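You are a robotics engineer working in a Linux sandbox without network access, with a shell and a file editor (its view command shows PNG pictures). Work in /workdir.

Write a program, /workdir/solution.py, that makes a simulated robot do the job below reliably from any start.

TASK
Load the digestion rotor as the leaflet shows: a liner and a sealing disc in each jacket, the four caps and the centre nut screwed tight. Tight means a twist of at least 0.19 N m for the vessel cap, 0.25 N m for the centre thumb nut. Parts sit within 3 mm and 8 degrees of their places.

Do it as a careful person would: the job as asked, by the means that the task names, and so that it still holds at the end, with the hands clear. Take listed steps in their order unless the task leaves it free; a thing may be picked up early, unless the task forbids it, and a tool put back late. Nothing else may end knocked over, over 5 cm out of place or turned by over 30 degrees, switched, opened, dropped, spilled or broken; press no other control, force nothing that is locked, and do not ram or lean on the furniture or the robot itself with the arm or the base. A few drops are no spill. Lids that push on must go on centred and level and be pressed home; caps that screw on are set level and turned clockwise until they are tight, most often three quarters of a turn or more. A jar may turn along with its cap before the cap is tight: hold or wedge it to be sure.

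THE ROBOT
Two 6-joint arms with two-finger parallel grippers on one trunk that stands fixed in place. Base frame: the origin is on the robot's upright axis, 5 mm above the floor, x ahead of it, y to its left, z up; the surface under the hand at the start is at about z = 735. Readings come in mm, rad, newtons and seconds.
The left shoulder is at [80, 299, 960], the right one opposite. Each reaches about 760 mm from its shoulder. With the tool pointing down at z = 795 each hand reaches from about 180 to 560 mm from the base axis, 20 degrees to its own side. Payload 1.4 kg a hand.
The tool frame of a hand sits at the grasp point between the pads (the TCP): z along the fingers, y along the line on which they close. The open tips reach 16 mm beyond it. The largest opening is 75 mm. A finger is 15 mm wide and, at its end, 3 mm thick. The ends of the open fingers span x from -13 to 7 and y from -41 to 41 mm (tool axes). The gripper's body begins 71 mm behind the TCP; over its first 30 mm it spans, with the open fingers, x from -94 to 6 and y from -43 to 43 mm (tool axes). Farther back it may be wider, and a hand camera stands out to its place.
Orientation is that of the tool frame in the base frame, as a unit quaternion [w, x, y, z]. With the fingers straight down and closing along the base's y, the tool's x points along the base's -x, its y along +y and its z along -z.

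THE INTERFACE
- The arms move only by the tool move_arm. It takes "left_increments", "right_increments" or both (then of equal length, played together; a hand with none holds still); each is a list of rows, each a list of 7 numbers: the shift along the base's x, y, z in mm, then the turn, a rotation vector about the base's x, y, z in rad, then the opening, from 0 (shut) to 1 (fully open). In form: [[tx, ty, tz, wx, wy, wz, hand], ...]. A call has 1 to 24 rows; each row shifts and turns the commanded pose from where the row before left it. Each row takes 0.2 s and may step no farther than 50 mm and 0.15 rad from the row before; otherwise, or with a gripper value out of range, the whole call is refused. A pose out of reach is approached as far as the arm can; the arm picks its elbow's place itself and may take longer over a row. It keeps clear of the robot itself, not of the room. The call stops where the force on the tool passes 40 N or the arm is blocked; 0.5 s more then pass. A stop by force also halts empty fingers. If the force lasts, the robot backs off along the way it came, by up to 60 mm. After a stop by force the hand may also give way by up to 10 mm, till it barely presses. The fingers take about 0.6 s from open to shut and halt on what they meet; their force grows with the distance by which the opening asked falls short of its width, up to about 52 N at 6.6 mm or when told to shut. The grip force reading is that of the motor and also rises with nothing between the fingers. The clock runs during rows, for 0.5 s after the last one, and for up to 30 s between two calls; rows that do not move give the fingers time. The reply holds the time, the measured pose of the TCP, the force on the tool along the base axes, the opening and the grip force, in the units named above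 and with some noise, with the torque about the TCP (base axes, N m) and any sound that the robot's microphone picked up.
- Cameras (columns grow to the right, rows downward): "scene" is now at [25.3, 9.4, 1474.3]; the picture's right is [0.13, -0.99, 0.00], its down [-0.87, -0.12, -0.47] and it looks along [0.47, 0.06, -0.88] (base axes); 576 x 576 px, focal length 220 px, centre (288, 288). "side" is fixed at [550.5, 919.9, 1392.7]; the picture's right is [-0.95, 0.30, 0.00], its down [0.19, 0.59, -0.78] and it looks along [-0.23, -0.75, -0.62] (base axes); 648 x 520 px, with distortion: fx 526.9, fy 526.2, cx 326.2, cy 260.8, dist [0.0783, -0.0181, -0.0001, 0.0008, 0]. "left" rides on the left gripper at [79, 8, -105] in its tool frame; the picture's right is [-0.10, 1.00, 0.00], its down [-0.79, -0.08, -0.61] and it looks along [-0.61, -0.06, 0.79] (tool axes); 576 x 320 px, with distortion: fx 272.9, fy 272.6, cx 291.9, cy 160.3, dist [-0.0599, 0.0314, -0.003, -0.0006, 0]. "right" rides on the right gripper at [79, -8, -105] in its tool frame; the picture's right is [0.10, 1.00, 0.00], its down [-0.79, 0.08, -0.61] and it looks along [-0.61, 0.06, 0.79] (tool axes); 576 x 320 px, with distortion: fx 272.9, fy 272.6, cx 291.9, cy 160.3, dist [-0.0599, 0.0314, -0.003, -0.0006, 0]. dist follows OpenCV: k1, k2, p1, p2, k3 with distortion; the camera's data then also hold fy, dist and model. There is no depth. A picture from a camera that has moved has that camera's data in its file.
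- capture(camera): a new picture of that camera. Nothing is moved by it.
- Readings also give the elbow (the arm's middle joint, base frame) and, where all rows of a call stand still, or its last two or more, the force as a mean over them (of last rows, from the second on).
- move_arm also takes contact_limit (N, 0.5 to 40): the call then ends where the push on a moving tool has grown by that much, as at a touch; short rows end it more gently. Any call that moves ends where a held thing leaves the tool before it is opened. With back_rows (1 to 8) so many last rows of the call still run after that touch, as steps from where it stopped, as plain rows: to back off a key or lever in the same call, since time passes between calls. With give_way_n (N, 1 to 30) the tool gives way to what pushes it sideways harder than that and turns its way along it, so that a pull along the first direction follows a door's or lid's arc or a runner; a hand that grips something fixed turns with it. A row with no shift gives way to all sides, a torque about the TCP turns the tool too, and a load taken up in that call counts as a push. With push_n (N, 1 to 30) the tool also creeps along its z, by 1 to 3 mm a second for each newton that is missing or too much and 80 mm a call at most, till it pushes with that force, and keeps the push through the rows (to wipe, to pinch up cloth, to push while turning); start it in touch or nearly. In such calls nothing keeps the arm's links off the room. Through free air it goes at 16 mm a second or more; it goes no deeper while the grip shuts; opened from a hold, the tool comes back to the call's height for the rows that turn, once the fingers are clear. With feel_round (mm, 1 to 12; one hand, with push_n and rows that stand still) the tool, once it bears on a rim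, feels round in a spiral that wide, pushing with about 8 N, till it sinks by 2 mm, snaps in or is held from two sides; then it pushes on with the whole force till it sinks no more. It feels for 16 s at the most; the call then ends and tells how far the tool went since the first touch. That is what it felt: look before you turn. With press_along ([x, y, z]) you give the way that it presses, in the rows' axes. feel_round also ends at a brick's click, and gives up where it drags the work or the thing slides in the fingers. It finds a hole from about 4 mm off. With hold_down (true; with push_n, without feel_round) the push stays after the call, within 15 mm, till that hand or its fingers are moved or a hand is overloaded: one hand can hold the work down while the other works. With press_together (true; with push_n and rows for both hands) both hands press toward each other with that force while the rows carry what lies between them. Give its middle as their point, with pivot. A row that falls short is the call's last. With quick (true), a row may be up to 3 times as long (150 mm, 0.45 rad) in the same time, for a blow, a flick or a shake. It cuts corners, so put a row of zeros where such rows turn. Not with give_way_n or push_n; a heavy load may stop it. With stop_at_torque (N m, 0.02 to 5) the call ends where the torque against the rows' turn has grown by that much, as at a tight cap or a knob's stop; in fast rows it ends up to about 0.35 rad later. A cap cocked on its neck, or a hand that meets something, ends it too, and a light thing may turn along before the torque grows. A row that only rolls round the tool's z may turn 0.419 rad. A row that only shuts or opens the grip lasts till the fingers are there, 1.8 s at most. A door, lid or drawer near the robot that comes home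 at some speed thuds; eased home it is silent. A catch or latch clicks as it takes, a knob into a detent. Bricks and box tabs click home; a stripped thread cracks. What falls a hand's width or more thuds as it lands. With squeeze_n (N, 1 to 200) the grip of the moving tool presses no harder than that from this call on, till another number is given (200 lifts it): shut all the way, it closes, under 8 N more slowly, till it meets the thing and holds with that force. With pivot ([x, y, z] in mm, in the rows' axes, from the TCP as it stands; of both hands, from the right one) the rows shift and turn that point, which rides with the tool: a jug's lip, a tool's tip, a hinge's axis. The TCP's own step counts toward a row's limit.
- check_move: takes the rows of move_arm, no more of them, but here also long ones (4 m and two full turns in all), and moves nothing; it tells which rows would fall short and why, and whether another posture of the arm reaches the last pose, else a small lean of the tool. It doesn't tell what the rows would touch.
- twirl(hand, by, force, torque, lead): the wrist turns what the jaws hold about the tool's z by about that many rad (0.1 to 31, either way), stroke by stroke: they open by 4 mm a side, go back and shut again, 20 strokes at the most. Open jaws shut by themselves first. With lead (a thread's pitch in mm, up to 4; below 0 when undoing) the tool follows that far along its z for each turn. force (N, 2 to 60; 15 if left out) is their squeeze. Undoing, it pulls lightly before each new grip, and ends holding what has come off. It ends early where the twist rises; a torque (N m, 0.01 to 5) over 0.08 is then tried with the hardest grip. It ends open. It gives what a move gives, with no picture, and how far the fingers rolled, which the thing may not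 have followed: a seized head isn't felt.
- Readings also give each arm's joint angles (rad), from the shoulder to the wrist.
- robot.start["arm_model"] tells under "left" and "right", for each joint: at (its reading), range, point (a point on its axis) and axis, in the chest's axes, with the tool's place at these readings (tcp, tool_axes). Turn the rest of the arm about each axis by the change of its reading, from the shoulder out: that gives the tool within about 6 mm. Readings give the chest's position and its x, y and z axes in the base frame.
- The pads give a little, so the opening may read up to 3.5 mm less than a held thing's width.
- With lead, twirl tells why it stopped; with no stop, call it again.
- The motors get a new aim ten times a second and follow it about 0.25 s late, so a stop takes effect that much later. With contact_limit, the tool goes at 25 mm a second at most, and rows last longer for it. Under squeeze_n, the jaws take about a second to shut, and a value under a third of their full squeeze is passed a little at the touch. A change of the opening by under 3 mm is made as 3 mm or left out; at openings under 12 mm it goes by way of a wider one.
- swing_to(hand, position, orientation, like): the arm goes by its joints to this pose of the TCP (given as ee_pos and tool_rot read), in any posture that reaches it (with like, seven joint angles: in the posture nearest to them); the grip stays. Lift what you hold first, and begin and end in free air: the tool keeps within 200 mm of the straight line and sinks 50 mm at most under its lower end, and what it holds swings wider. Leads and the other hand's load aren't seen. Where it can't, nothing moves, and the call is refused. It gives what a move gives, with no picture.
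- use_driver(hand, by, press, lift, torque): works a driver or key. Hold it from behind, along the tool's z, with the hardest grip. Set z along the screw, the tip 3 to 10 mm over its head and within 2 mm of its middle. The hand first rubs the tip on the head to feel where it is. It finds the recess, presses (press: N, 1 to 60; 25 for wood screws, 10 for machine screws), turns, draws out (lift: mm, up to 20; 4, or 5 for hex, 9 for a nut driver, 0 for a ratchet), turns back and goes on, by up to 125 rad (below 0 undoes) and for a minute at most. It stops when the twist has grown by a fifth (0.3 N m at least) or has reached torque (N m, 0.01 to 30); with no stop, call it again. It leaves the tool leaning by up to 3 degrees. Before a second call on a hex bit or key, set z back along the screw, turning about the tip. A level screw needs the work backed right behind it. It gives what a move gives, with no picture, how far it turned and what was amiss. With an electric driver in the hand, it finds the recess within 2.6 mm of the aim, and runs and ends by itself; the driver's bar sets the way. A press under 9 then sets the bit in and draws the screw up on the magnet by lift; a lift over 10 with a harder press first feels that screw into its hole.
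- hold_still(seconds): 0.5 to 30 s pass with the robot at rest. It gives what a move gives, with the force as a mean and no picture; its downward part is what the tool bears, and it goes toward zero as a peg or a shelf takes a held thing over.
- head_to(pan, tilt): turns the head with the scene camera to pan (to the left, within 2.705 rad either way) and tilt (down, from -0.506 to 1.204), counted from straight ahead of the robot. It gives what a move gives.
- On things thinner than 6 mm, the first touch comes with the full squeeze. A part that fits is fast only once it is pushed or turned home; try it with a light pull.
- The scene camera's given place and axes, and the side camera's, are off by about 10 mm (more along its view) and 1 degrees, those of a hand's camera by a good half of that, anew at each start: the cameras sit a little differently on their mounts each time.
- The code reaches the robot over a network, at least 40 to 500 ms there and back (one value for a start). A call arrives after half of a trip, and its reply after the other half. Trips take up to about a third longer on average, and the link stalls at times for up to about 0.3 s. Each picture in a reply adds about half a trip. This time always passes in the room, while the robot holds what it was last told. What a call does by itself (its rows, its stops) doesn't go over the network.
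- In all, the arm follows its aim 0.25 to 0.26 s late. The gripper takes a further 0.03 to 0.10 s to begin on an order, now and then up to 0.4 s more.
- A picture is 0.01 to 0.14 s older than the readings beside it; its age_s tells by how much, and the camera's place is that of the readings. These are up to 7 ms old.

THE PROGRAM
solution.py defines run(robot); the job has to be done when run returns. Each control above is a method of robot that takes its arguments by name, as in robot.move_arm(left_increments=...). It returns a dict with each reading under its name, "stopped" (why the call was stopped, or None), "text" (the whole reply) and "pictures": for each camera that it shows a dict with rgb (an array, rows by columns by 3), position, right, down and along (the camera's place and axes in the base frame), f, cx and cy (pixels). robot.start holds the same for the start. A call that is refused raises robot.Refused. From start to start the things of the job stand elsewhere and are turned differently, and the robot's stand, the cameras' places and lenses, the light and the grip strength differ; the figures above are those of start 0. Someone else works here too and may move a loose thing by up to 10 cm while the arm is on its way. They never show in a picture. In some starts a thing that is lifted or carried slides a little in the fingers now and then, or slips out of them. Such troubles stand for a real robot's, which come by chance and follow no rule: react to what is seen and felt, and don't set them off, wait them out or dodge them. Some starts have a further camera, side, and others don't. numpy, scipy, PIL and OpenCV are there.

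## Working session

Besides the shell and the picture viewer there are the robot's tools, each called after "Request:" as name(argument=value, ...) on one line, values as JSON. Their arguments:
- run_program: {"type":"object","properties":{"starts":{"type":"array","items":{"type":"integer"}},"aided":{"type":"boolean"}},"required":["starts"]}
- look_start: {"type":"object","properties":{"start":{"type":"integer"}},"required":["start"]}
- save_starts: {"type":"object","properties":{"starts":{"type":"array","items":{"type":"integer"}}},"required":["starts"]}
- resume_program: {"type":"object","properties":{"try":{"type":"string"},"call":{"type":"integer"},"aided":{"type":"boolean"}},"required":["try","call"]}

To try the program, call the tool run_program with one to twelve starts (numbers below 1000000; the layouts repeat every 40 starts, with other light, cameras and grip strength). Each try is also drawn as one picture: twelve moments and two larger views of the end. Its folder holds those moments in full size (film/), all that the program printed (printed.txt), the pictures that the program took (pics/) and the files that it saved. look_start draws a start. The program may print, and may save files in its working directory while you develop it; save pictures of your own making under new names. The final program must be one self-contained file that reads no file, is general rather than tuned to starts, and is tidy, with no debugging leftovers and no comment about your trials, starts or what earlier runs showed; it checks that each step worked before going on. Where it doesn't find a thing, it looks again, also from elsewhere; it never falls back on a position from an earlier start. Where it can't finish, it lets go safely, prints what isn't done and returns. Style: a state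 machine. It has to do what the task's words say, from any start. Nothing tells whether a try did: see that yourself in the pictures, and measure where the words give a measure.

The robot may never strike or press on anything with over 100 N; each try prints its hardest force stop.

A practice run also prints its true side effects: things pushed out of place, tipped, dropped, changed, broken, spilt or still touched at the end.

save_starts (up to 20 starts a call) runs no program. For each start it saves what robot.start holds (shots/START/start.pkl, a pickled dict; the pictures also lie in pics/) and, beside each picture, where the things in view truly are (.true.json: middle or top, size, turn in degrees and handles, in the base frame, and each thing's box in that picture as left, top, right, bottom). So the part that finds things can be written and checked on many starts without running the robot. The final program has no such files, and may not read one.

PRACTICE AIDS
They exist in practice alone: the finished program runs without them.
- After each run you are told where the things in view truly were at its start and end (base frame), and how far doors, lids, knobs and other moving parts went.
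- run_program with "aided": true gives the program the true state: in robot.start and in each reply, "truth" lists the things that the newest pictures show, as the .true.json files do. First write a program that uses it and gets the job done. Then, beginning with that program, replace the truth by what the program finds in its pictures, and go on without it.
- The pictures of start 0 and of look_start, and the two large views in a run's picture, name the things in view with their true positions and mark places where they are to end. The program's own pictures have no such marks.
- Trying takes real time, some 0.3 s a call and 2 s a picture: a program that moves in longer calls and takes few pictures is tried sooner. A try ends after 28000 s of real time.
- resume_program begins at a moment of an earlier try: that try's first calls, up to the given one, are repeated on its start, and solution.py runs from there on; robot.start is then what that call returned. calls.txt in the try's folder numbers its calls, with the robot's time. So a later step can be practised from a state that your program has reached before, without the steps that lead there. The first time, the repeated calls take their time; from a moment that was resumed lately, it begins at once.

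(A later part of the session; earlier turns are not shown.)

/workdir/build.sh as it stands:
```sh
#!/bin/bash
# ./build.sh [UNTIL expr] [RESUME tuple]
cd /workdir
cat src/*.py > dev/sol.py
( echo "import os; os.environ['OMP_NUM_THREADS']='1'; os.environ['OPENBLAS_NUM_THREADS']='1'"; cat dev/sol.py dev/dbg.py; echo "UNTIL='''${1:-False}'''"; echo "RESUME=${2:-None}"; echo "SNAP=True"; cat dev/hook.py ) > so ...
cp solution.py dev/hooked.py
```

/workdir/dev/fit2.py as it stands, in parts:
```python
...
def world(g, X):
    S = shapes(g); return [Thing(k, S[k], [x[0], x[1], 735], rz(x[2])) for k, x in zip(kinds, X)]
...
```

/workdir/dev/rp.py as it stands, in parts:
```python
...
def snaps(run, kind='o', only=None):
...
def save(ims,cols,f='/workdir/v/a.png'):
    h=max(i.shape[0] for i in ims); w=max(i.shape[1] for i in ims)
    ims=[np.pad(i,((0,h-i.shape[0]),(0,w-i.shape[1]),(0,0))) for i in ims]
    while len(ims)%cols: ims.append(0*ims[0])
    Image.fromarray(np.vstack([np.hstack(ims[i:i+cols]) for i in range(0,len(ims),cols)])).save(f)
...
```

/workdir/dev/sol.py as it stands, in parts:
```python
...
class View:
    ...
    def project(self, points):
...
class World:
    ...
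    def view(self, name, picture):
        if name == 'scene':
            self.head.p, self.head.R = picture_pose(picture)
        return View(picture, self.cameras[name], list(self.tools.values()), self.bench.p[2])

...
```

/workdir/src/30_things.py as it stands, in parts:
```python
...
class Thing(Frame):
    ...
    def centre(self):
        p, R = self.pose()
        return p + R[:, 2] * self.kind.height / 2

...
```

```bash
cd /workdir; cat dev/hook.py dev/dbg.py dev/rp.py; ls runs/018_start0 | head -50; ls runs/018_start0/pics | wc -l; ls runs
```

```text
# ================= development hooks (not part of the final program)
import sys, os, time, pickle, traceback, types
np.set_printoptions(precision=1, suppress=True, linewidth=220)
_G = types.SimpleNamespace(**globals())
class Spy:
    def __init__(s, r, n=0): s.r, s.start, s.Refused, s.n, s.t, s.truth, s.job = r, r.start, r.Refused, n, 0, None, None
    def __getattr__(s, name):
        def call(**kw):
            s.n += 1; d = getattr(s.r, name)(**kw); s.t = d.get('time_s', s.t)
            if name == 'capture': s.truth = d.get('truth')
            else:
                k = 'left' if 'left_increments' in kw else 'right'; rows = kw.get(k + '_increments', [])
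                a = s.job.arms[k]; q = read_angles(k, d)
                print('     #%d %s %s n%d t%.0f' % (s.n, name[:4], k[0], len(rows), s.t), 'p', np.array(d[k + '_ee_pos']), 'e', forward(q)[0] - forward(a.aim)[0], np.rint((q - a.aim) * 1e3).astype(int), 'F', np.rint(d[k + '_force']).astype(int), 'Tz', d[k + '_wrist_torque'][2], 'gap', d[k + '_finger_gap'], *['%s=%s' % i for i in kw.items() if 'incr' not in i[0]])
                for ln in d['text'].split('\n'):
                    if not ln.startswith(('time_s', 'left_', 'right_', 'chest', 'head', 'left joints', 'right joints')): print('   |', ln[:260])
            return d
        return call
def _short(t): return t.kind.name.split()[-1][0]
def _hook(spy):
    obs = World.observe
    def observe(W, name, picture, *a, **k):
        t0 = time.process_time()
        if SNAP: _save(spy, 'o%04d' % spy.n, (name, picture, a, k, spy.truth))
        v = obs(W, name, picture, *a, **k)
        print('   #%d look %s cpu%.1f' % (spy.n, name, time.process_time() - t0), 'bench %.1f' % W.bench.p[2], 'rotor', W.rotor.p[:2], '%.3f' % bearing(W.rotor.R[:, 0]),
              *['%s%d%s' % (_short(t), 100 * t.support, '!' if t.missed else '') for t in W.located() if t.seen_in is v or t.missed])
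        for t in W.parts:
            if isinstance(t.parent, Tool): print('      held', t.p + t.R[:, 2] * t.kind.grip - GRIP_POINT, 'lean %.1f' % np.degrees(lean(t.pose()[1])), 'sup %.2f' % t.support)
        part = spy.job.plan and spy.job.plan.part
        if part and isinstance(part.parent, Thing): print('      seated', part.p, 'lean %.1f' % np.degrees(lean(part.pose()[1])), 'sup %.2f' % part.support)
        if spy.truth and part and part.parent:
            c = [t for t in spy.truth if NAMES.get(t['name']) == part.kind.name and norm(t['centre'] - part.centre()) < 30]
            if c: print('      truth', c[0]['centre'], c[0]['centre'] - part.centre(), 'yaw', c[0]['yaw'], '%.1f' % wrap(c[0]['yaw'] - np.degrees(bearing(part.pose()[1][:, 0])), 60), 'tilt', c[0]['tilt'])
        cv2.imwrite('v%04d.jpg' % spy.n, overlay(_G, W, v, 1.5)[..., ::-1])
        return v
    World.observe = observe
def _save(spy, name, extra):
    class P(pickle.Pickler):
        def persistent_id(s, o):
            if o is spy: return 'robot'
            if isinstance(o, View): return 'view'
            if isinstance(o, Clutter):
                if not hasattr(o, 'saved'): o.saved = True; np.save('clutter.npy', o.field.astype(np.int16))
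                return 'clutter'
            if isinstance(o, Kind): return 'kind:' + o.name
            if isinstance(o, type) and globals().get(o.__name__) is o and o.__module__ == __name__: return 'class:' + o.__name__
    with open('snaps.pkl', 'ab') as f:
        import io; b = io.BytesIO(); j = spy.job
        for a in j.arms.values(): a.reply = {k: v for k, v in a.reply.items() if k != 'pictures'}
        P(b).dump((j, extra)); pickle.dump((name, b.getvalue()), f)
def _load(folder, name, spy):
    import io
    class U(pickle.Unpickler):
        def persistent_load(s, k):
            if k == 'robot': return spy
            if k == 'view': return 'old view'
            if k == 'clutter':
                c = Clutter.__new__(Clutter); c.field = np.load(folder + '/clutter.npy').astype(float); return c
            if k.startswith('kind:'): return next(x for x in LEAFLET_ORDER + (ROTOR,) if x.name == k[5:])
            return globals()[k[6:]]
    with open(folder + '/snaps.pkl', 'rb') as f:
        while True:
            n, b = pickle.load(f)
            if n == name: break
    j, extra = U(io.BytesIO(b)).load()
    if j.world.clutter: j.world.clutter.bench = j.world.bench
    return j, extra
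class _Quit(BaseException): pass
def run(robot):
    out = sys.stdout; sys.stdout = open('out.txt', 'w', buffering=1); T0 = time.time()
    spy = Spy(robot); _hook(spy); first = None
    if RESUME:
        spy.n = RESUME[1]; job, first = _load('/workdir/runs/' + RESUME[0], 's%04d' % RESUME[1], spy)
        fresh = Job.__new__(Job)
    else: job = Job(spy)
    spy.job = job; depth = [0]; counts = {}
    def wrap_state(name):
        f = getattr(Job, name)
        def g(self):
            p = self.plan; counts[name] = counts.get(name, 0) + 1
            print('== #%d t%.0f w%.0f' % (spy.n, spy.t, time.time() - T0), name, *(() if not p or name == 'choose' else (p.part.kind.name, self.world.parts.index(p.part), p.part.pose()[0], p.side, 'cost %.1f tilt %.2f yaw %.2f' % (p.cost, p.tilt, wrap(p.yaw)), p.spot if p.spot is not None else '')))
            _save(spy, 's%04d' % spy.n, name)
            if eval(UNTIL): raise _Quit
            return f(self)
        g.__name__ = name; setattr(Job, name, g)
    names = list(Job.__dict__); 
    for name in names[names.index('survey'):]:
        if callable(Job.__dict__[name]) and Job.__dict__[name].__code__.co_argcount == 1: wrap_state(name)
    if first: Job.survey = getattr(Job, RESUME[2] if len(RESUME) > 2 else first)
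    try: job.run()
    except _Quit: print('quit')
    except Exception: traceback.print_exc(file=sys.stdout); print(traceback.format_exc()[-400:], file=out)
    print('t%.0f w%.0f n%d' % (spy.t, time.time() - T0, spy.n), [len(job.seated(k)) for k in LEAFLET_ORDER], len(job.tight), *['%s%d' % (k[:6], v) for k, v in counts.items()], file=out)
    print('friction', [a.friction * 1e3 for a in job.arms.values()], 'errors', *[t.errors * 1e3 for t in job.world.tools.values()], sep='\n')
    sys.stdout = out
"""drawing helpers (development only)"""
import numpy as np, cv2
def overlay(S, W, view, sc=2):
    im=cv2.resize(np.clip(view.rgb,0,255).astype(np.uint8),None,fx=sc,fy=sc,interpolation=cv2.INTER_CUBIC)
    scene=W.located(); labels=[]
    hand=view.camera.parent is not W.head
    outs=[S.Outline.of_thing(view,t,[u for u in scene if not u.missed or u is t]) for t in scene if (t.centre()-view.eye)@view.axes[:,2]>20]
    if hand: outs.append(S.Outline.of_fingers(view,view.camera.parent))
    for o in outs:
        if len(o.points)<1: continue
        o.search(2); px=S.Outline.trace(view,o.frame,o.points,o.tangents)[1]; good=(o.trust>0.15)&(abs(o.misses())<1.3)
        for u,g in zip(px,good): cv2.circle(im,tuple(int(round((v+.5)*sc*16-8)) for v in u),12,(0,255,0) if g else (255,0,255),-1,cv2.LINE_AA,4)
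        if hasattr(o.frame,'kind'): labels.append((px.mean(0)*sc,'%s%d%s'%(o.frame.kind.name.split()[-1][0],100*o.support(),'!' if o.frame.missed else '')))
    if hand: im=np.ascontiguousarray(im[::-1,::-1])
    for u,t in labels:
        if hand: u=np.array(im.shape[1::-1])-u
        cv2.putText(im,t,(int(u[0])+8,int(u[1])-8),0,.4,(255,255,0),1,cv2.LINE_AA)
    return im
NAMES={'pressure jacket':'jacket','sample liner':'liner','sealing disc':'sealing disc','vessel cap':'cap','rotor shield':'shield'}
import os; os.environ['OMP_NUM_THREADS']='1'; os.environ['OPENBLAS_NUM_THREADS']='1'
import hooked as S, pickle, io, sys, glob
from hooked import *
from PIL import Image
def snaps(run, kind='o', only=None):
    folder=glob.glob('/workdir/runs/'+run)[0]
    class U(pickle.Unpickler):
        def persistent_load(s,k):
            if k=='robot': return None
            if k=='view': return 'old view'
            if k=='clutter':
                c=Clutter.__new__(Clutter); c.field=np.load(folder+'/clutter.npy',mmap_mode='r'); return c
            if k.startswith('kind:'): return next(x for x in LEAFLET_ORDER+(ROTOR,) if x.name==k[5:])
            return getattr(S,k[6:])
    with open(folder+'/snaps.pkl','rb') as f:
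        while True:
            try: n,b=pickle.load(f)
            except EOFError: return
            if n[0] in kind and (only is None or int(n[1:]) in only):
                j,e=U(io.BytesIO(b)).load()
                if j.world.clutter: j.world.clutter.bench=j.world.bench
                yield int(n[1:]),j,e
def save(ims,cols,f='/workdir/v/a.png'):
    h=max(i.shape[0] for i in ims); w=max(i.shape[1] for i in ims)
    ims=[np.pad(i,((0,h-i.shape[0]),(0,w-i.shape[1]),(0,0))) for i in ims]
    while len(ims)%cols: ims.append(0*ims[0])
    Image.fromarray(np.vstack([np.hstack(ims[i:i+cols]) for i in range(0,len(ims),cols)])).save(f)
def crop(W,v,t,sc=5,size=(90,150),gamma=.7):
    im=overlay(S,W,v,sc); c=v.project(t.centre())
    if v.camera.parent is not W.head: c=np.array([v.width,v.height])-1-c
    im=np.pad(im,((500,500),(500,500),(0,0))); x,y=(c*sc).astype(int)+500
    return (255*(im[y-size[1]*sc//2:y+size[1]*sc//2,x-size[0]*sc//2:x+size[0]*sc//2]/255)**gamma).astype(np.uint8)
calls.txt
clutter.npy
film
film.png
out.txt
pics
printed.txt
snaps.pkl
solution.py
steps.pkl
v0003.jpg
v0005.jpg
v0007.jpg
v0009.jpg
v0013.jpg
v0015.jpg
v0017.jpg
v0019.jpg
v0021.jpg
v0027.jpg
v0032.jpg
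v0034.jpg
v0039.jpg
v0044.jpg
v0046.jpg
v0052.jpg
v0057.jpg
v0059.jpg
v0065.jpg
v0072.jpg
v0074.jpg
v0078.jpg
v0083.jpg
v0085.jpg
v0092.jpg
v0099.jpg
v0101.jpg
v0106.jpg
v0113.jpg
v0115.jpg
v0120.jpg
v0125.jpg
v0127.jpg
v0129.jpg
v0134.jpg
v0139.jpg
v0141.jpg
v0143.jpg
v0147.jpg
86
003_start17
004_start0
006_start0
007_start0
008_start0
009_start0
010_start0
011_start0
012_start0
013_start11
013_start14
013_start17
013_start22
013_start24
013_start27
013_start3
013_start33
013_start36
013_start39
013_start5
013_start8
014_start0
015_start0
016_start0
017_start0
017_start11
018_start0
018_start22
018_start4
018_start7
```

```bash
cd /workdir; tail -60 solution.py; cat runs/018_start0/out.txt | cut -c1-220 | head -120
```

```text
            return globals()[k[6:]]
    with open(folder + '/snaps.pkl', 'rb') as f:
        while True:
            n, b = pickle.load(f)
            if n == name: break
    j, extra = U(io.BytesIO(b)).load()
    if j.world.clutter: j.world.clutter.bench = j.world.bench
    return j, extra
class _Quit(BaseException): pass
def run(robot):
    out = sys.stdout; sys.stdout = open('out.txt', 'w', buffering=1); T0 = time.time()
    spy = Spy(robot); _hook(spy); first = None
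    if RESUME:
        spy.n = RESUME[1]; job, first = _load('/workdir/runs/' + RESUME[0], 's%04d' % RESUME[1], spy)
        fresh = Job.__new__(Job)
    else: job = Job(spy)
    spy.job = job; depth = [0]; counts = {}
    def wrap_state(name):
        f = getattr(Job, name)
        def g(self):
            p = self.plan; counts[name] = counts.get(name, 0) + 1
            print('== #%d t%.0f w%.0f' % (spy.n, spy.t, time.time() - T0), name, *(() if not p or name == 'choose' else (p.part.kind.name, self.world.parts.index(p.part), p.part.pose()[0], p.side, 'cost %.1f tilt %.2f yaw %.2f' % (p.cost, p.tilt, wrap(p.yaw)), p.spot if p.spot is not None else '')))
            _save(spy, 's%04d' % spy.n, name)
            if eval(UNTIL): raise _Quit
            return f(self)
        g.__name__ = name; setattr(Job, name, g)
    names = list(Job.__dict__); 
    for name in names[names.index('survey'):]:
        if callable(Job.__dict__[name]) and Job.__dict__[name].__code__.co_argcount == 1: wrap_state(name)
    if first: Job.survey = getattr(Job, RESUME[2] if len(RESUME) > 2 else first)
    try: job.run()
    except _Quit: print('quit')
    except Exception: traceback.print_exc(file=sys.stdout); print(traceback.format_exc()[-400:], file=out)
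    print('t%.0f w%.0f n%d' % (spy.t, time.time() - T0, spy.n), [len(job.seated(k)) for k in LEAFLET_ORDER], len(job.tight), *['%s%d' % (k[:6], v) for k, v in counts.items()], file=out)
    print('friction', [a.friction * 1e3 for a in job.arms.values()], 'errors', *[t.errors * 1e3 for t in job.world.tools.values()], sep='\n')
    sys.stdout = out

def _choose(self):
    if not hasattr(self, 'todo'):
        W = self.world; self.todo = []
        for kind in LEAFLET_ORDER:
            ps = sorted(W.loose(kind), key=lambda p: abs(min(apart(p.p, ARM_BASE[s]) for s in SIDES) - 400))
            self.todo += list(zip((ps * 2)[:2], (3, 7)))
        self.todo.sort(key=lambda x: -x[0].p[1])
    while self.todo:
        part, t = self.todo.pop(0); kind = part.kind
        c = posture_costs(self.world, part.pose()[0] + up(kind.grip), pick_gap(kind), Obstacles(self.world, [part]), LOOK_RISE)[:, t]
        s, y = np.unravel_index(c.argmin(), c.shape)
        if c.min() > 5 or part.missed: continue
        self.plan = Plan(c.min(), part, SIDES[s], TILTS[t], YAWS[y], None, part.pose()[0])
        return self.approach
    arm = self.use('left'); arm.travel(arm.tool.solve(np.array([450, 200, 960.]), tool_axes(-0.6, 0.6)))
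    rng = np.random.default_rng(1); q0 = arm.tool.q; D = []
    for i in range(120):
        aim = q0 + rng.normal(0, 0.004 if i % 4 < 2 else 0.012, 6); q = arm.tool.q; c0 = arm.command
        c = aim + np.array([5, 14, 8, 9, 10, 7]) * 1e-3 * np.sign(aim - q); n = (1, 4)[i // 20 % 2]
        arm.send(list(np.linspace(c0, c, n + 1)[1:])); D.append((n, q, c0, c, arm.tool.q))
    pickle.dump(D, open('steps.pkl', 'wb'))
Job.choose = _choose
Job.make_plan = lambda self, *a: self.plan
== #0 t0 w0 survey
     #1 move l n10 t3 p [ 231.1  515.4 1058.2] e [ 1.5  1.6 -0.5] [-1  6 -4 -4 -2 -5] F [5 4 4] Tz 0.0 gap 75.0
     #2 move r n17 t7 p [ 230.9 -513.2 1059.1] e [1.3 0.6 0.4] [ 3 -3  2 -4  4  0] F [ 2  1 -1] Tz -0.09 gap 75.0
   #3 look scene cpu0.8 bench 728.6 rotor [442.2  58.8] 1.476 r98 j94 j94 j100 j96 l90 l100 l94 l100 d100 d100 d100 d100 c100 c99 c100 c99 s99 n100
     #4 move r n24 t14 p [378.1  12.4 883.6] e [-2.6  0.6 -0.2] [  7   0  -1   8 -10 -14] F [2 1 3] Tz 0.04 gap 75.0
   #5 look right cpu0.3 bench 730.0 rotor [437.3  61.2] -1.661 r80 l64 l90 d84 d85 c94
     #6 move r n9 t18 p [417.2  -4.9 888.6] e [-0.6 -1.4 -1.7] [ 0  2  2  4 -2  9] F [-9 -5 -2] Tz -0.03 gap 75.0
   #7 look right cpu0.4 bench 731.0 rotor [436.4  60.6] -1.661 r78 j96 l0! l92 d83 d85 d100
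     #8 move r n12 t22 p [356.9  49.8 888.7] e [ 0.8 -0.8 -0.8] [-1  2  0 -2 -1 10] F [5 7 0] Tz 0.09 gap 75.0
   #9 look right cpu0.3 bench 731.2 rotor [436.8  61.2] -1.664 r77 j95 l100 l85 d87 d76
     #10 move r n24 t28 p [ 249.7 -509.3 1056. ] e [20.   4.5 -2.6] [ 68  22  -8 -25  -5  -2] F [ 3 -1  0] Tz -0.09 gap 75.0
     #11 move r n2 t29 p [ 230.1 -515.  1063.6] e [ 0.6 -1.3  4.9] [ -1  -3 -15   3   2   9] F [ 2 -1  1] Tz -0.03 gap 75.0
     #12 move l n18 t34 p [364.4  95.3 881.5] e [-2.6  1.4  0. ] [-3 -7  7  5 10 19] F [1 1 1] Tz -0.05 gap 75.0
   #13 look left cpu0.1 bench 731.4 rotor [432.9  64. ] -1.660 r81 d87 d100 c86 s99
     #14 move l n2 t36 p [361.   93.7 885.5] e [-0.5  0.9 -1.8] [ 2  2  5 -4 -3 -3] F [ 4 -3 -1] Tz 0.04 gap 75.0
   #15 look left cpu0.1 bench 732.2 rotor [432.7  64.2] -1.660 r81 j96 d82 d100 c89 s99
     #16 move l n8 t39 p [400.5 132.1 885.5] e [-0.8 -1.  -2.2] [-4  5  2 -3  1 -2] F [-6  0  0] Tz 0.05 gap 75.0
   #17 look left cpu0.1 bench 732.3 rotor [430.9  65.1] -1.655 r84 j92 d88 d87 d88 c98
== #17 t39 w34 choose
== #17 t39 w34 approach liner 4 [369.4 495.8 732.3] left cost 0.1 tilt 0.70 yaw 0.52 [369.4 495.8 732.3]
     #18 move l n18 t44 p [369.8 497.2 869.2] e [ 0.  -2.4  0.9] [-7 -7  3  4  3 -1] F [ 1  0 -1] Tz -0.11 gap 52.9
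   #19 look left cpu0.1 bench 732.8 rotor [430.7  64.9] -1.654 j90 j69 l89
      truth [371.0, 492.0, 771.0] [ 4.4 -0.2  2.2] yaw -125.0 -0.5 tilt 0
== #19 t44 w38 grasp liner 4 [366.5 492.2 732.8] left cost 0.1 tilt 0.70 yaw 0.52 [369.4 495.8 732.3]
     #20 move l n8 t47 p [366.4 493.8 818.8] e [-0.4 -2.9 -0.1] [-7 -5  7 -1  2  1] F [-1  0  3] Tz -0.05 gap 52.9
   #21 look left cpu0.2 bench 735.1 rotor [430.8  64.6] -1.654 j81 j68 l86 l66
      truth [371.0, 492.0, 771.0] [ 3.3 -0.6 -0.2] yaw -125.0 -1.6 tilt 0
     #22 move l n1 t48 p [363.6 495.9 817. ] e [-2.3 -1.8 -2.8] [-1  3  2  8  1  0] F [-3 -3  2] Tz 0.02 gap 52.9
     #23 move l n1 t50 p [366.  498.8 820. ] e [-0.5  0.8 -0.8] [ 2  3  1 -4  3  2] F [ 0  0 -4] Tz -0.02 gap 52.9
     #24 move l n1 t51 p [367.3 499.9 821.5] e [0.8 1.9 0.8] [ 2  2 -2 -5  3  4] F [2 1 0] Tz -0.02 gap 33.0
     #25 move l n5 t53 p [365.5 500.6 860.3] e [-1.8  0.9 -0.8] [5 0 3 0 0 0] F [ 2  0 -4] Tz -0.02 gap 33.0
== #25 t53 w46 set_down liner 4 [365.  495.5 774.6] left cost 0.1 tilt 0.70 yaw 0.52 [369.4 495.8 732.3]
     #26 move l n2 t54 p [371.4 500.5 853. ] e [ 1.5 -0.1  0.4] [-1  3 -6  4 -4 -3] F [-2 -2  1] Tz 0.04 gap 33.0
   #27 look left cpu0.1 bench 735.5 rotor [430.7  64.6] -1.654 j90 j62 l82 l47
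      held [ 2.3  0.  -1.8] lean 1.3 sup 0.83
      truth [374.0, 495.0, 804.0] [ 3.9 -0.5 -0.6] yaw -126.0 -2.0 tilt 1
     #28 move l n6 t57 p [373.6 503.4 820.3] e [2.5 2.2 2. ] [  2   2 -12   5  -1  -1] F [0 1 4] Tz -0.01 gap 33.0
     #29 move l n1 t58 p [373.  502.9 819.6] e [1.9 1.6 1.4] [ 2  1 -4 -4 -3 -1] F [-1  0  2] Tz -0.03 gap 52.9
     #30 move l n6 t60 p [373.9 503.7 871.6] e [0.8 0.9 2.7] [ 0 -7  0 -3  3  0] F [ 1  0 -5] Tz 0.0 gap 52.9
== #30 t60 w53 choose
== #30 t60 w53 approach jacket 0 [442.  482.9 735.4] left cost 0.0 tilt 0.30 yaw 0.39 [442.  482.9 735.4]
     #31 move l n5 t62 p [445.4 493.6 869.9] e [-0.7  4.9  0.6] [ 7  3 -8  2 10  0] F [-6 -2  0] Tz 0.01 gap 56.9
   #32 look left cpu0.3 bench 735.8 rotor [430.7  64.6] -1.654 j93 j88 l25!
      truth [445.0, 482.0, 775.0] [ 3.7 -0.4 -0.8] yaw 100.0 -4.0 tilt 0
== #32 t62 w56 grasp jacket 0 [441.3 482.4 735.8] left cost 0.0 tilt 0.30 yaw 0.39 [442.  482.9 735.4]
     #33 move l n8 t65 p [448.2 488.2 821.1] e [3.  0.2 2.5] [ 0 -1 -8  1 -7 -1] F [0 0 2] Tz 0.03 gap 56.9
   #34 look left cpu0.3 bench 735.9 rotor [430.7  64.6] -1.654 j87 j77 l6! l25!
      truth [445.0, 482.0, 775.0] [ 4.1 -0.8 -0.9] yaw 100.0 10.4 tilt 0
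     #35 move l n1 t67 p [446.1 487.4 817.4] e [ 0.8 -0.  -0.1] [ 1  0  1 -5 -4  0] F [-1  0  2] Tz -0.01 gap 56.9
     #36 move l n1 t69 p [446.1 487.3 817.4] e [ 0.9 -0.2 -0.1] [ 0  0  1 -5 -3 -1] F [-3 -1  2] Tz -0.03 gap 36.3
     #37 move l n5 t71 p [444.5 483.7 850.5] e [-1.8 -3.6 -6.7] [-5 13  4  2  0  2] F [ 0  0 -4] Tz -0.04 gap 36.3
== #37 t71 w64 set_down jacket 0 [438.1 476.6 768.2] left cost 0.0 tilt 0.30 yaw 0.39 [442.  482.9 735.4]
     #38 move l n2 t72 p [448.7 488.6 853.6] e [ 1.9 -0.3  1.1] [ -3   3 -10   6   1  -1] F [-3 -3 -3] Tz -0.01 gap 36.3
   #39 look left cpu0.3 bench 736.0 rotor [430.7  64.6] -1.654 j83 j85 l6! l25!
      held [ 0.7 -0.1 -0.3] lean 0.3 sup 0.83
      truth [450.0, 481.0, 811.0] [ 4.9 -0.7 -1.2] yaw 99.0 9.5 tilt 0
     #40 move l n6 t75 p [446.8 490.5 819. ] e [0.1 1.5 2.8] [ 2 -4 -5  7  3 -1] F [-3 -2  2] Tz 0.0 gap 36.3
     #41 move l n1 t76 p [447.3 491.  817.4] e [0.6 1.9 1.1] [ 3 -4  4 -9  1 -1] F [1 0 2] Tz 0.0 gap 56.3
     #42 move l n6 t78 p [450.6 492.9 870.7] e [3.1 1.9 3.7] [  1   1 -15   5   0   2] F [ 0  0 -2] Tz -0.01 gap 56.3
== #42 t78 w72 choose
== #42 t78 w72 approach jacket 2 [406.7 337.  735.9] left cost 0.1 tilt 0.70 yaw 0.13 [406.7 337.  735.9]
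     #43 move l n6 t80 p [407.7 338.8 875.3] e [1.1 0.8 4.2] [  6 -11  -3   5  -9  -1] F [4 2 0] Tz -0.1 gap 56.3
   #44 look left cpu0.4 bench 735.7 rotor [431.   65.5] -1.656 r75 j91 j74 j76 l6! l8! l94
      truth [410.0, 337.0, 775.0] [ 4.1  1.  -0.7] yaw -40.0 6.0 tilt 0
== #44 t80 w75 grasp jacket 2 [406.  336.1 735.7] left cost 0.1 tilt 0.70 yaw 0.13 [406.7 337.  735.9]
     #45 move l n8 t83 p [404.9 337.3 823.2] e [-0.8  0.3  1.5] [-1 -9  2  6  4  1] F [0 1 3] Tz -0.07 gap 56.3
   #46 look left cpu0.3 bench 735.7 rotor [430.9  65.5] -1.657 r87 j87 j42 j81 l6! l8! l78
      truth [410.0, 337.0, 775.0] [ 4.3  1.  -0.7] yaw -40.0 1.4 tilt 0
     #47 move l n1 t85 p [406.4 338.  821. ] e [ 0.2  1.3 -0.7] [  1   3   3 -11   4  -2] F [-5 -1  3] Tz 0.09 gap 56.3
     #48 move l n1 t86 p [406.9 336.5 823.6] e [0.8 0.2 1.3] [-2 -3  1 -3  5  0] F [ 1  0 -4] Tz 0.05 gap 56.3
     #49 move l n1 t88 p [407.3 336.2 825.4] e [ 1.3 -0.1  3. ] [-2 -9  0 -1  4  2] F [0 0 0] Tz -0.05 gap 36.3
     #50 move l n5 t90 p [402.5 335.6 862.9] e [-5.  -0.7 -2. ] [ 0 -8  8 14 -1  0] F [ 0  1 -5] Tz 0.05 gap 36.3
== #50 t90 w84 set_down jacket 2 [399.1 335.2 773.6] left cost 0.1 tilt 0.70 yaw 0.13 [406.7 337.  735.9]
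     #51 move l n2 t91 p [405.5 339.4 856.8] e [-2.8  0.9 -2.7] [ 2  6 -6 21  2 -1] F [-3 -2  0] Tz 0.1 gap 36.3
   #52 look left cpu0.2 bench 735.8 rotor [430.8  65.5] -1.660 r78 j90 j64 j75 l6! l8! l79
      held [ 3.4 -0.2  1.1] lean 1.5 sup 0.76
      truth [406.0, 338.0, 807.0] [ 3.9  1.1 -1.5] yaw -40.0 1.3 tilt 1
     #53 move l n6 t94 p [409.4 337.4 824.8] e [ 1.1 -1.   1.9] [-5 -6  2 -4  4 -1] F [-4  0  5] Tz -0.02 gap 36.3
     #54 move l n1 t95 p [409.4 337.  824.9] e [ 1.1 -1.5  2. ] [-5 -6  2 -4  1 -1] F [-1  0  3] Tz 0.02 gap 56.3
     #55 move l n6 t97 p [411.5 336.8 879. ] e [ 1.9 -0.3  4.6] [ -1 -15   6 -14  -2  -6] F [ 1  1 -4] Tz 0.02 gap 56.3
== #55 t97 w92 choose
== #55 t97 w92 approach liner 6 [446.6 261.7 736. ] left cost 0.0 tilt 0.30 yaw -0.13 [446.6 261.7 736. ]
     #56 move l n6 t99 p [454.4 262.2 868.6] e [2.7 0.7 2.4] [ 1 -3 -5 -3  3 -2] F [-4  1  0] Tz 0.04 gap 53.3
   #57 look left cpu0.3 bench 735.8 rotor [431.   65.6] -1.657 r78 j89 j68 l6! l7! l99 d85
      truth [451.0, 263.0, 771.0] [ 4.7  1.4 -1. ] yaw -116.0 6.9 tilt 0
== #57 t99 w95 grasp liner 6 [446.3 261.7 736. ] left cost 0.0 tilt 0.30 yaw -0.13 [446.6 261.7 736. ]
     #58 move l n8 t102 p [453.4 260.  818. ] e [ 2.5 -1.4  1.5] [-4 -1 -4 -4  3  3] F [0 0 2] Tz -0.05 gap 53.3
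   #59 look left cpu0.3 bench 735.9 rotor [431.   65.7] -1.657 r77 j79 j59 l6! l0! l84 d83
      truth [451.0, 263.0, 771.0] [ 4.3  1.4 -1. ] yaw -116.0 6.9 tilt 0
     #60 move l n1 t104 p [451.5 261.1 815.9] e [ 0.7 -1.2  0.1] [ 0  0  0 -3 -8 -5] F [ 0 -1  2] Tz 0.07 gap 53.3
     #61 move l n1 t105 p [451.5 263.  815.7] e [0.6 0.5 0. ] [ 1  0  0 -2  1 -3] F [-1 -1  2] Tz -0.02 gap 53.3
     #62 move l n1 t107 p [451.4 263.7 815.6] e [ 0.4  1.1 -0.1] [ 3  0  0 -2 -1  1] F [0 0 0] Tz -0.04 gap 32.3
     #63 move l n5 t109 p [450.  266.7 853.6] e [-1.5  2.9 -1.8] [6 3 2 2 2 0] F [ 0 -1 -4] Tz -0.03 gap 32.3
== #63 t109 w103 set_down liner 6 [443.9 267.6 773.1] left cost 0.0 tilt 0.30 yaw -0.13 [446.6 261.7 736. ]
     #64 move l n2 t110 p [451.4 263.2 852.2] e [-0.4  1.8  1.1] [ 5 -1 -4  9 -2 -2] F [-3  0  0] Tz 0.01 gap 32.3
   #65 look left cpu0.3 bench 736.0 rotor [431.   65.7] -1.656 r77 j87 j79 l6! l7! l77 d84
      held [ 1.5 -0.  -1.4] lean 1.8 sup 0.77
      truth [451.0, 266.0, 808.0] [ 5.3  1.9 -1.5] yaw -116.0 6.7 tilt 1
     #66 move l n6 t113 p [454.3 259.3 815.5] e [ 0.7 -1.7  2.5] [-2 -9  5 -6 -5  2] F [-1  0  3] Tz -0.03 gap 32.3
     #67 move l n1 t114 p [454.7 259.4 814.6] e [ 1.  -1.6  1.7] [-2 -7  5 -9 -5  2] F [-1  1  2] Tz -0.04 gap 53.3
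     #68 move l n6 t116 p [454.9 257.8 864.5] e [ 0.1 -1.7  0.1] [-4  3 -5  5  1  0] F [ 0  1 -3] Tz -0.06 gap 53.3
== #68 t116 w111 choose
== #68 t116 w112 approach sealing disc 8 [364.5 196.8 735.8] right cost 0.1 tilt 0.70 yaw 1.05 [364.5 196.8 735.8]
     #69 move l n15 t120 p [ 230.   512.6 1060.8] e [ 0.5 -1.1  2.1] [ -3 -10   2  -3  -2   3] F [ 2  1 -2] Tz 0.06 gap 53.3
     #70 move r n24 t126 p [ 517.7 -103.4  983.2] e [ 155.9 -306.2  167.2] [-624 -397  -79  616   -8   -3] F [-3 -1 -1] Tz -0.06 gap 52.1
     #71 move r n16 t130 p [359.1 203.  814.6] e [-2.7  0.2 -1.4] [3 1 0 4 6 2] F [-3 -2  2] Tz -0.03 gap 52.1
   #72 look right cpu0.2 bench 735.1 rotor [430.5  66.2] -1.657 j83 j55 j98 l78 l74 l64 l80 d86
      truth [370.0, 199.0, 744.0] [5.7 2.  0.2] yaw 57.0 -2.8 tilt 0
== #72 t130 w122 grasp sealing disc 8 [364.3 197.  734.8] right cost 0.1 tilt 0.70 yaw 1.05 [364.5 196.8 735.8]
     #73 move r n8 t133 p [364.2 202.5 765.8] e [ 1.3 -1.3 -1.2] [ -1   6 -13  17  -5   1] F [ 0 -1  2] Tz 0.04 gap 52.1
   #74 look right cpu0.1 bench 736.6 rotor [430.7  66.6] -1.658 j76 l61 l72 l57 d76
      truth [370.0, 199.0, 744.0] [ 5.   1.3 -1.4] yaw 57.0 -3.5 tilt 0
     #75 move r n1 t135 p [365.3 201.8 765.2] e [ 2.4 -1.8 -1.9] [ -3   8 -13  16  -8  -1] F [-1 -1  1] Tz 0.07 gap 31.9
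     #76 move r n5 t137 p [364.7 199.2 797.8] e [-0.7 -2.3 -7. ] [-1 14 -5  9 -2 -4] F [ 0  0 -4] Tz 0.05 gap 31.9
== #76 t137 w128 set_down sealing disc 8 [365.1 193.8 767.8] right cost 0.1 tilt 0.70 yaw 1.05 [364.5 196.8 735.8]
     #77 move r n2 t138 p [362.9 203.3 799.3] e [ 0.4  1.1 -0.7] [  0   8 -15  11   1  -1] F [1 1 0] Tz -0.06 gap 31.9
   #78 look right cpu0.1 bench 736.6 rotor [430.7  66.7] -1.658 j60 j76 l74 l79 l82 l99 d65
      held [-2.2 -0.  -1.6] lean 0.7 sup 0.66
      truth [371.0, 199.0, 778.0] [ 5.5  2.2 -1.1] yaw 56.0 -4.6 tilt 0
     #79 move r n6 t141 p [364.1 202.1 768. ] e [ 1.6 -0.4  4.3] [ -2 -12   9  -7  -1  -1] F [-2 -2  2] Tz 0.0 gap 31.9
```

```bash
cd /workdir; ./build.sh; cat > dev/u1.py <<'E'
from rp import *
for run in ('018_start0','018_start7','018_start22','017_start0','017_start11'):
    out=[]
    for n,j,(name,pic,a,k,truth) in snaps(run):
        p=j.plan and j.plan.part
        out.append('%d:%s%s'%(n,name[0], (' '+p.kind.name[:3]+('H' if isinstance(p.parent,Tool) else '')+'%.1f'%j.plan.tilt) if p else ''))
    print(run,' | '.join(out))
E
cd dev; python3 u1.py
```

```text
018_start0 3:s | 5:r | 7:r | 9:r | 13:l | 15:l | 17:l | 19:l lin0.7 | 21:l lin0.7 | 27:l linH0.7 | 32:l jac0.3 | 34:l jac0.3 | 39:l jacH0.3 | 44:l jac0.7 | 46:l jac0.7 | 52:l jacH0.7 | 57:l lin0.3 | 59:l lin0.3 | 65:l linH0.3 | 72:r sea0.7 | 74:r sea0.7 | 78:r seaH0.7 | 83:r sea0.3 | 85:r sea0.3 | 92:r seaH0.3 | 99:l cap0.7 | 101:l cap0.7 | 106:l capH0.7 | 113:r shi0.3 | 115:r shi0.3 | 120:r shiH0.3 | 125:r shi0.7 | 127:r cen0.3 | 129:r cen0.3 | 134:r cenH0.3 | 139:r cen0.7 | 141:r cap0.3 | 143:r cap0.3 | 147:r capH0.3
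018_start7 3:s | 5:r | 7:r | 9:r | 12:l | 14:l | 16:l | 18:l jac0.3 | 20:l jac0.3 | 26:l jacH0.3 | 31:l jac0.7 | 33:l jac0.7 | 38:l jacH0.7 | 45:r sea0.3 | 47:r sea0.3 | 53:r seaH0.3 | 58:r sea0.7 | 60:r sea0.7 | 65:r seaH0.7 | 73:l cen0.3 | 75:l cen0.3 | 80:l cenH0.3 | 85:l cen0.7 | 87:l lin0.7 | 91:r shi0.3 | 93:r shi0.3 | 100:r shiH0.3 | 105:r shi0.7 | 107:r shi0.7 | 111:r shiH0.7 | 116:r cap0.3 | 118:r cap0.3 | 123:r capH0.3 | 128:r cap0.7 | 130:r cap0.7 | 135:r capH0.7
018_start22 3:s | 5:r | 7:r | 9:r | 12:l | 14:l | 16:l | 18:l jac0.7 | 20:l lin0.3 | 22:l lin0.3 | 29:l linH0.3 | 34:l lin0.7 | 36:l lin0.7 | 42:l linH0.7 | 47:l jac0.3 | 49:l jac0.3 | 54:l jacH0.3 | 59:l sea0.7 | 61:l sea0.7 | 65:l seaH0.7 | 70:l sea0.3 | 72:l sea0.3 | 76:l seaH0.3 | 83:r cap0.7 | 85:r cap0.7 | 92:r capH0.7 | 99:l cen0.3 | 101:l cen0.3 | 106:l cenH0.3 | 111:l cen0.7 | 115:r shi0.3 | 117:r shi0.3 | 122:r shiH0.3 | 127:r shi0.7 | 129:r cap0.3 | 131:r cap0.3 | 135:r capH0.3
017_start0 3:s | 5:r | 7:r | 9:r | 13:l | 15:l | 17:l | 19:l jac0.4 | 21:l jac0.4 | 25:l jacH0.4 | 30:l jacH0.4 | 37:l jacH0.4 | 41:l jacH0.4 | 47:l jacH0.4 | 52:l jacH0.4 | 59:l jacH0.4 | 64:l jacH0.4
017_start11 3:s | 5:r | 7:r | 9:r | 14:l | 16:l | 18:l | 20:l jac0.5 | 22:l jac0.5 | 28:l jacH0.5 | 32:l jacH0.5 | 37:l jacH0.5 | 42:l jacH0.5 | 49:l jacH0.5 | 54:l jacH0.5 | 61:l jacH0.5 | 66:l jacH0.5
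```

```bash
cd /workdir/dev; cat > u2.py <<'E'
from rp import *
def raw(j,name,pic,t,sc=5,size=(110,170),gamma=.7):
    v=j.world.view(name,pic); c=v.project(t.centre())
    im=cv2.resize(np.clip(v.rgb,0,255).astype(np.uint8),None,fx=sc,fy=sc,interpolation=cv2.INTER_CUBIC)[::-1,::-1]
    c=np.array([v.width,v.height])-1-c
    im=np.pad(im,((600,600),(600,600),(0,0))); x,y=(c*sc).astype(int)+600
    return (255*(im[y-size[1]*sc//2:y+size[1]*sc//2,x-size[0]*sc//2:x+size[0]*sc//2]/255)**gamma).astype(np.uint8)
if __name__=='__main__':
    ims=[]
    size=eval(sys.argv[1]); sc=int(sys.argv[2]); cols=int(sys.argv[3])
    for a in sys.argv[4:]:
        run,ns=a.split(':')
        for n,j,(name,pic,_,k,truth) in snaps(run,only=[int(x) for x in ns.split(',')]):
            ims.append(raw(j,name,pic,j.plan.part,sc,size))
    save(ims,cols)
E
python3 u2.py "(100,170)" 4 4 018_start0:34,46 018_start7:20,33 018_start22:49 017_start0:21,25 017_start11:22
```

```text
(no output)
```

View /workdir/v/a.png

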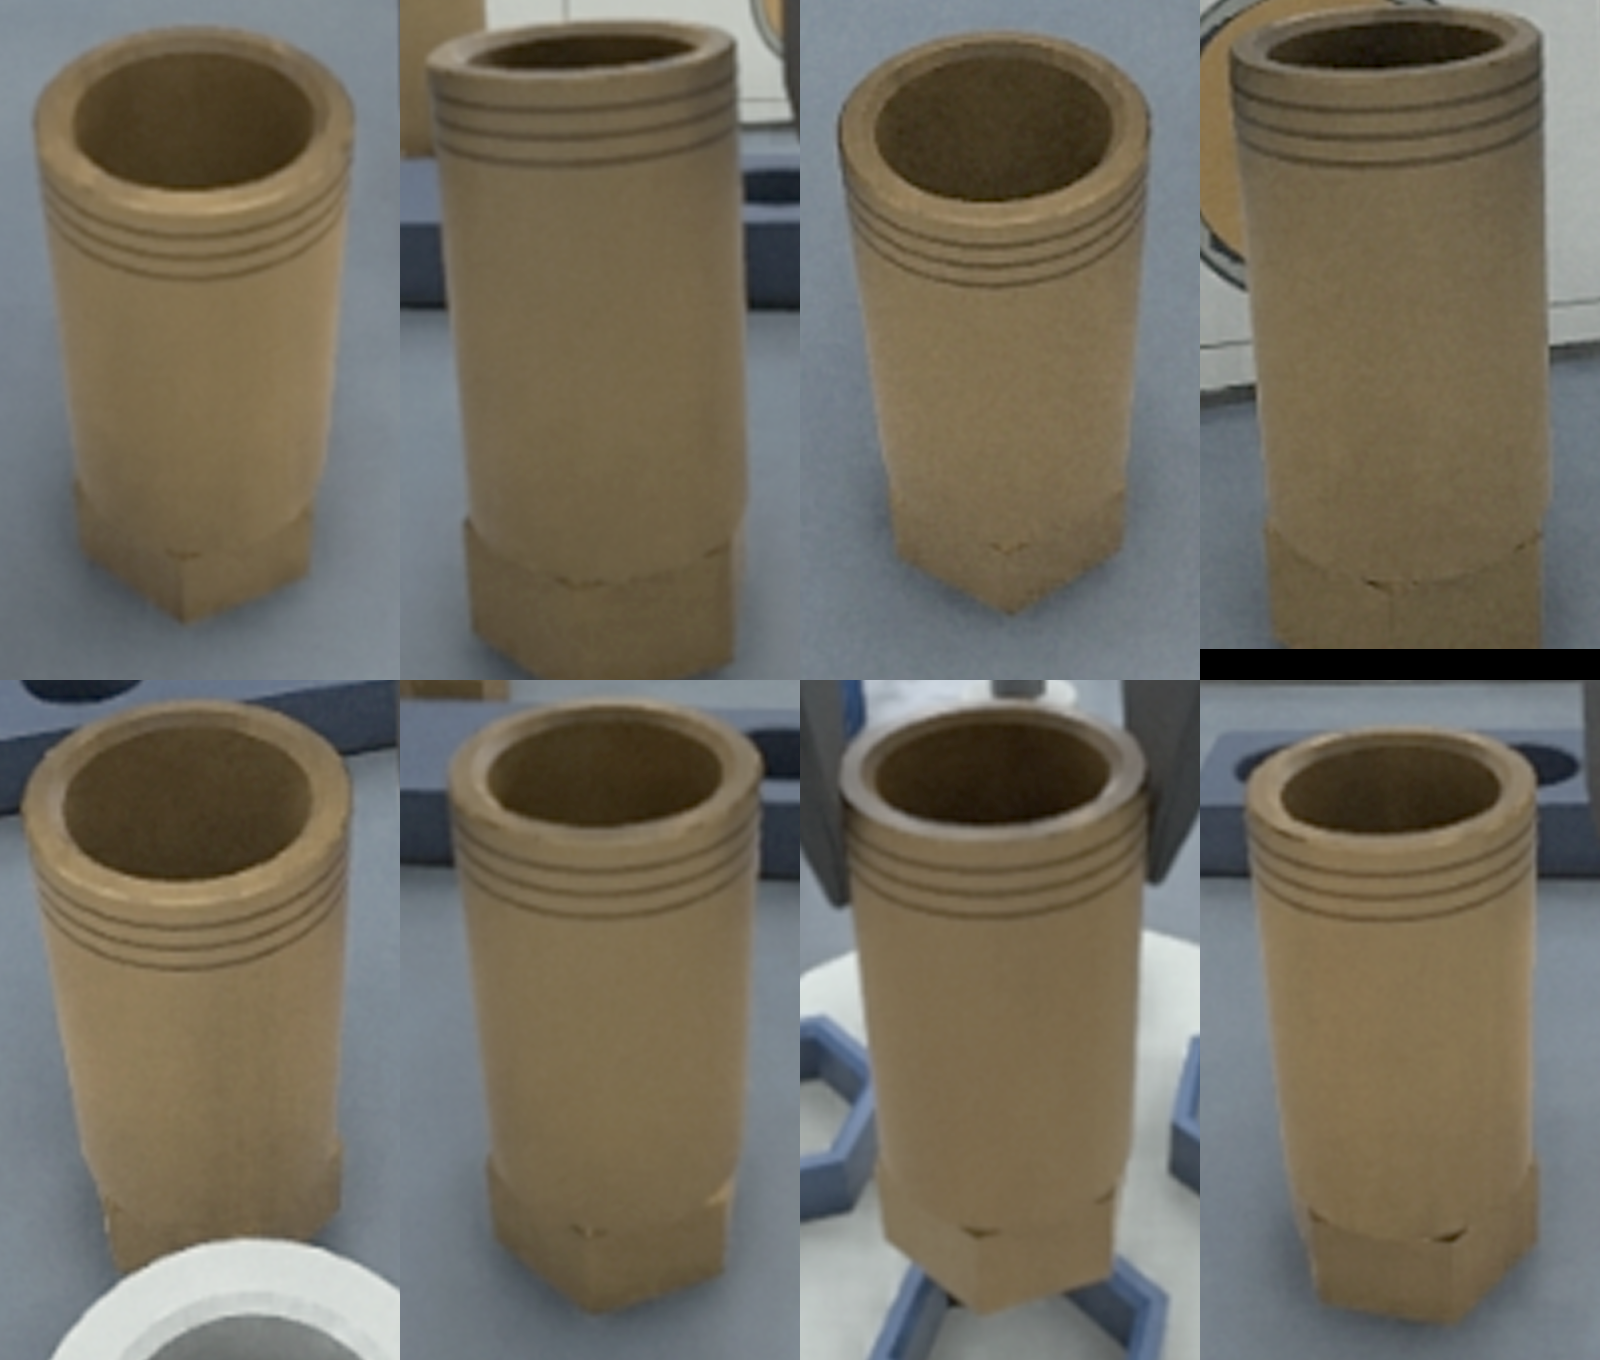

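```bash
cd /workdir/dev; python3 u2.py "(100,150)" 4 4 018_start0:21,59 018_start22:22,36 && cp ../v/a.png ../v/b.png && python3 u2.py "(100,90)" 4 4 018_start0:78,92 018_start7:65,53 018_start0:129,134 018_start7:80 018_start22:106 && cd .. && python3 - <<'E'
from PIL import Image; import numpy as np
a=np.array(Image.open('v/a.png')); b=np.array(Image.open('v/b.png'))
Image.fromarray(np.vstack([b,a])).save('v/a.png')
E
```

```text
(no output)
```

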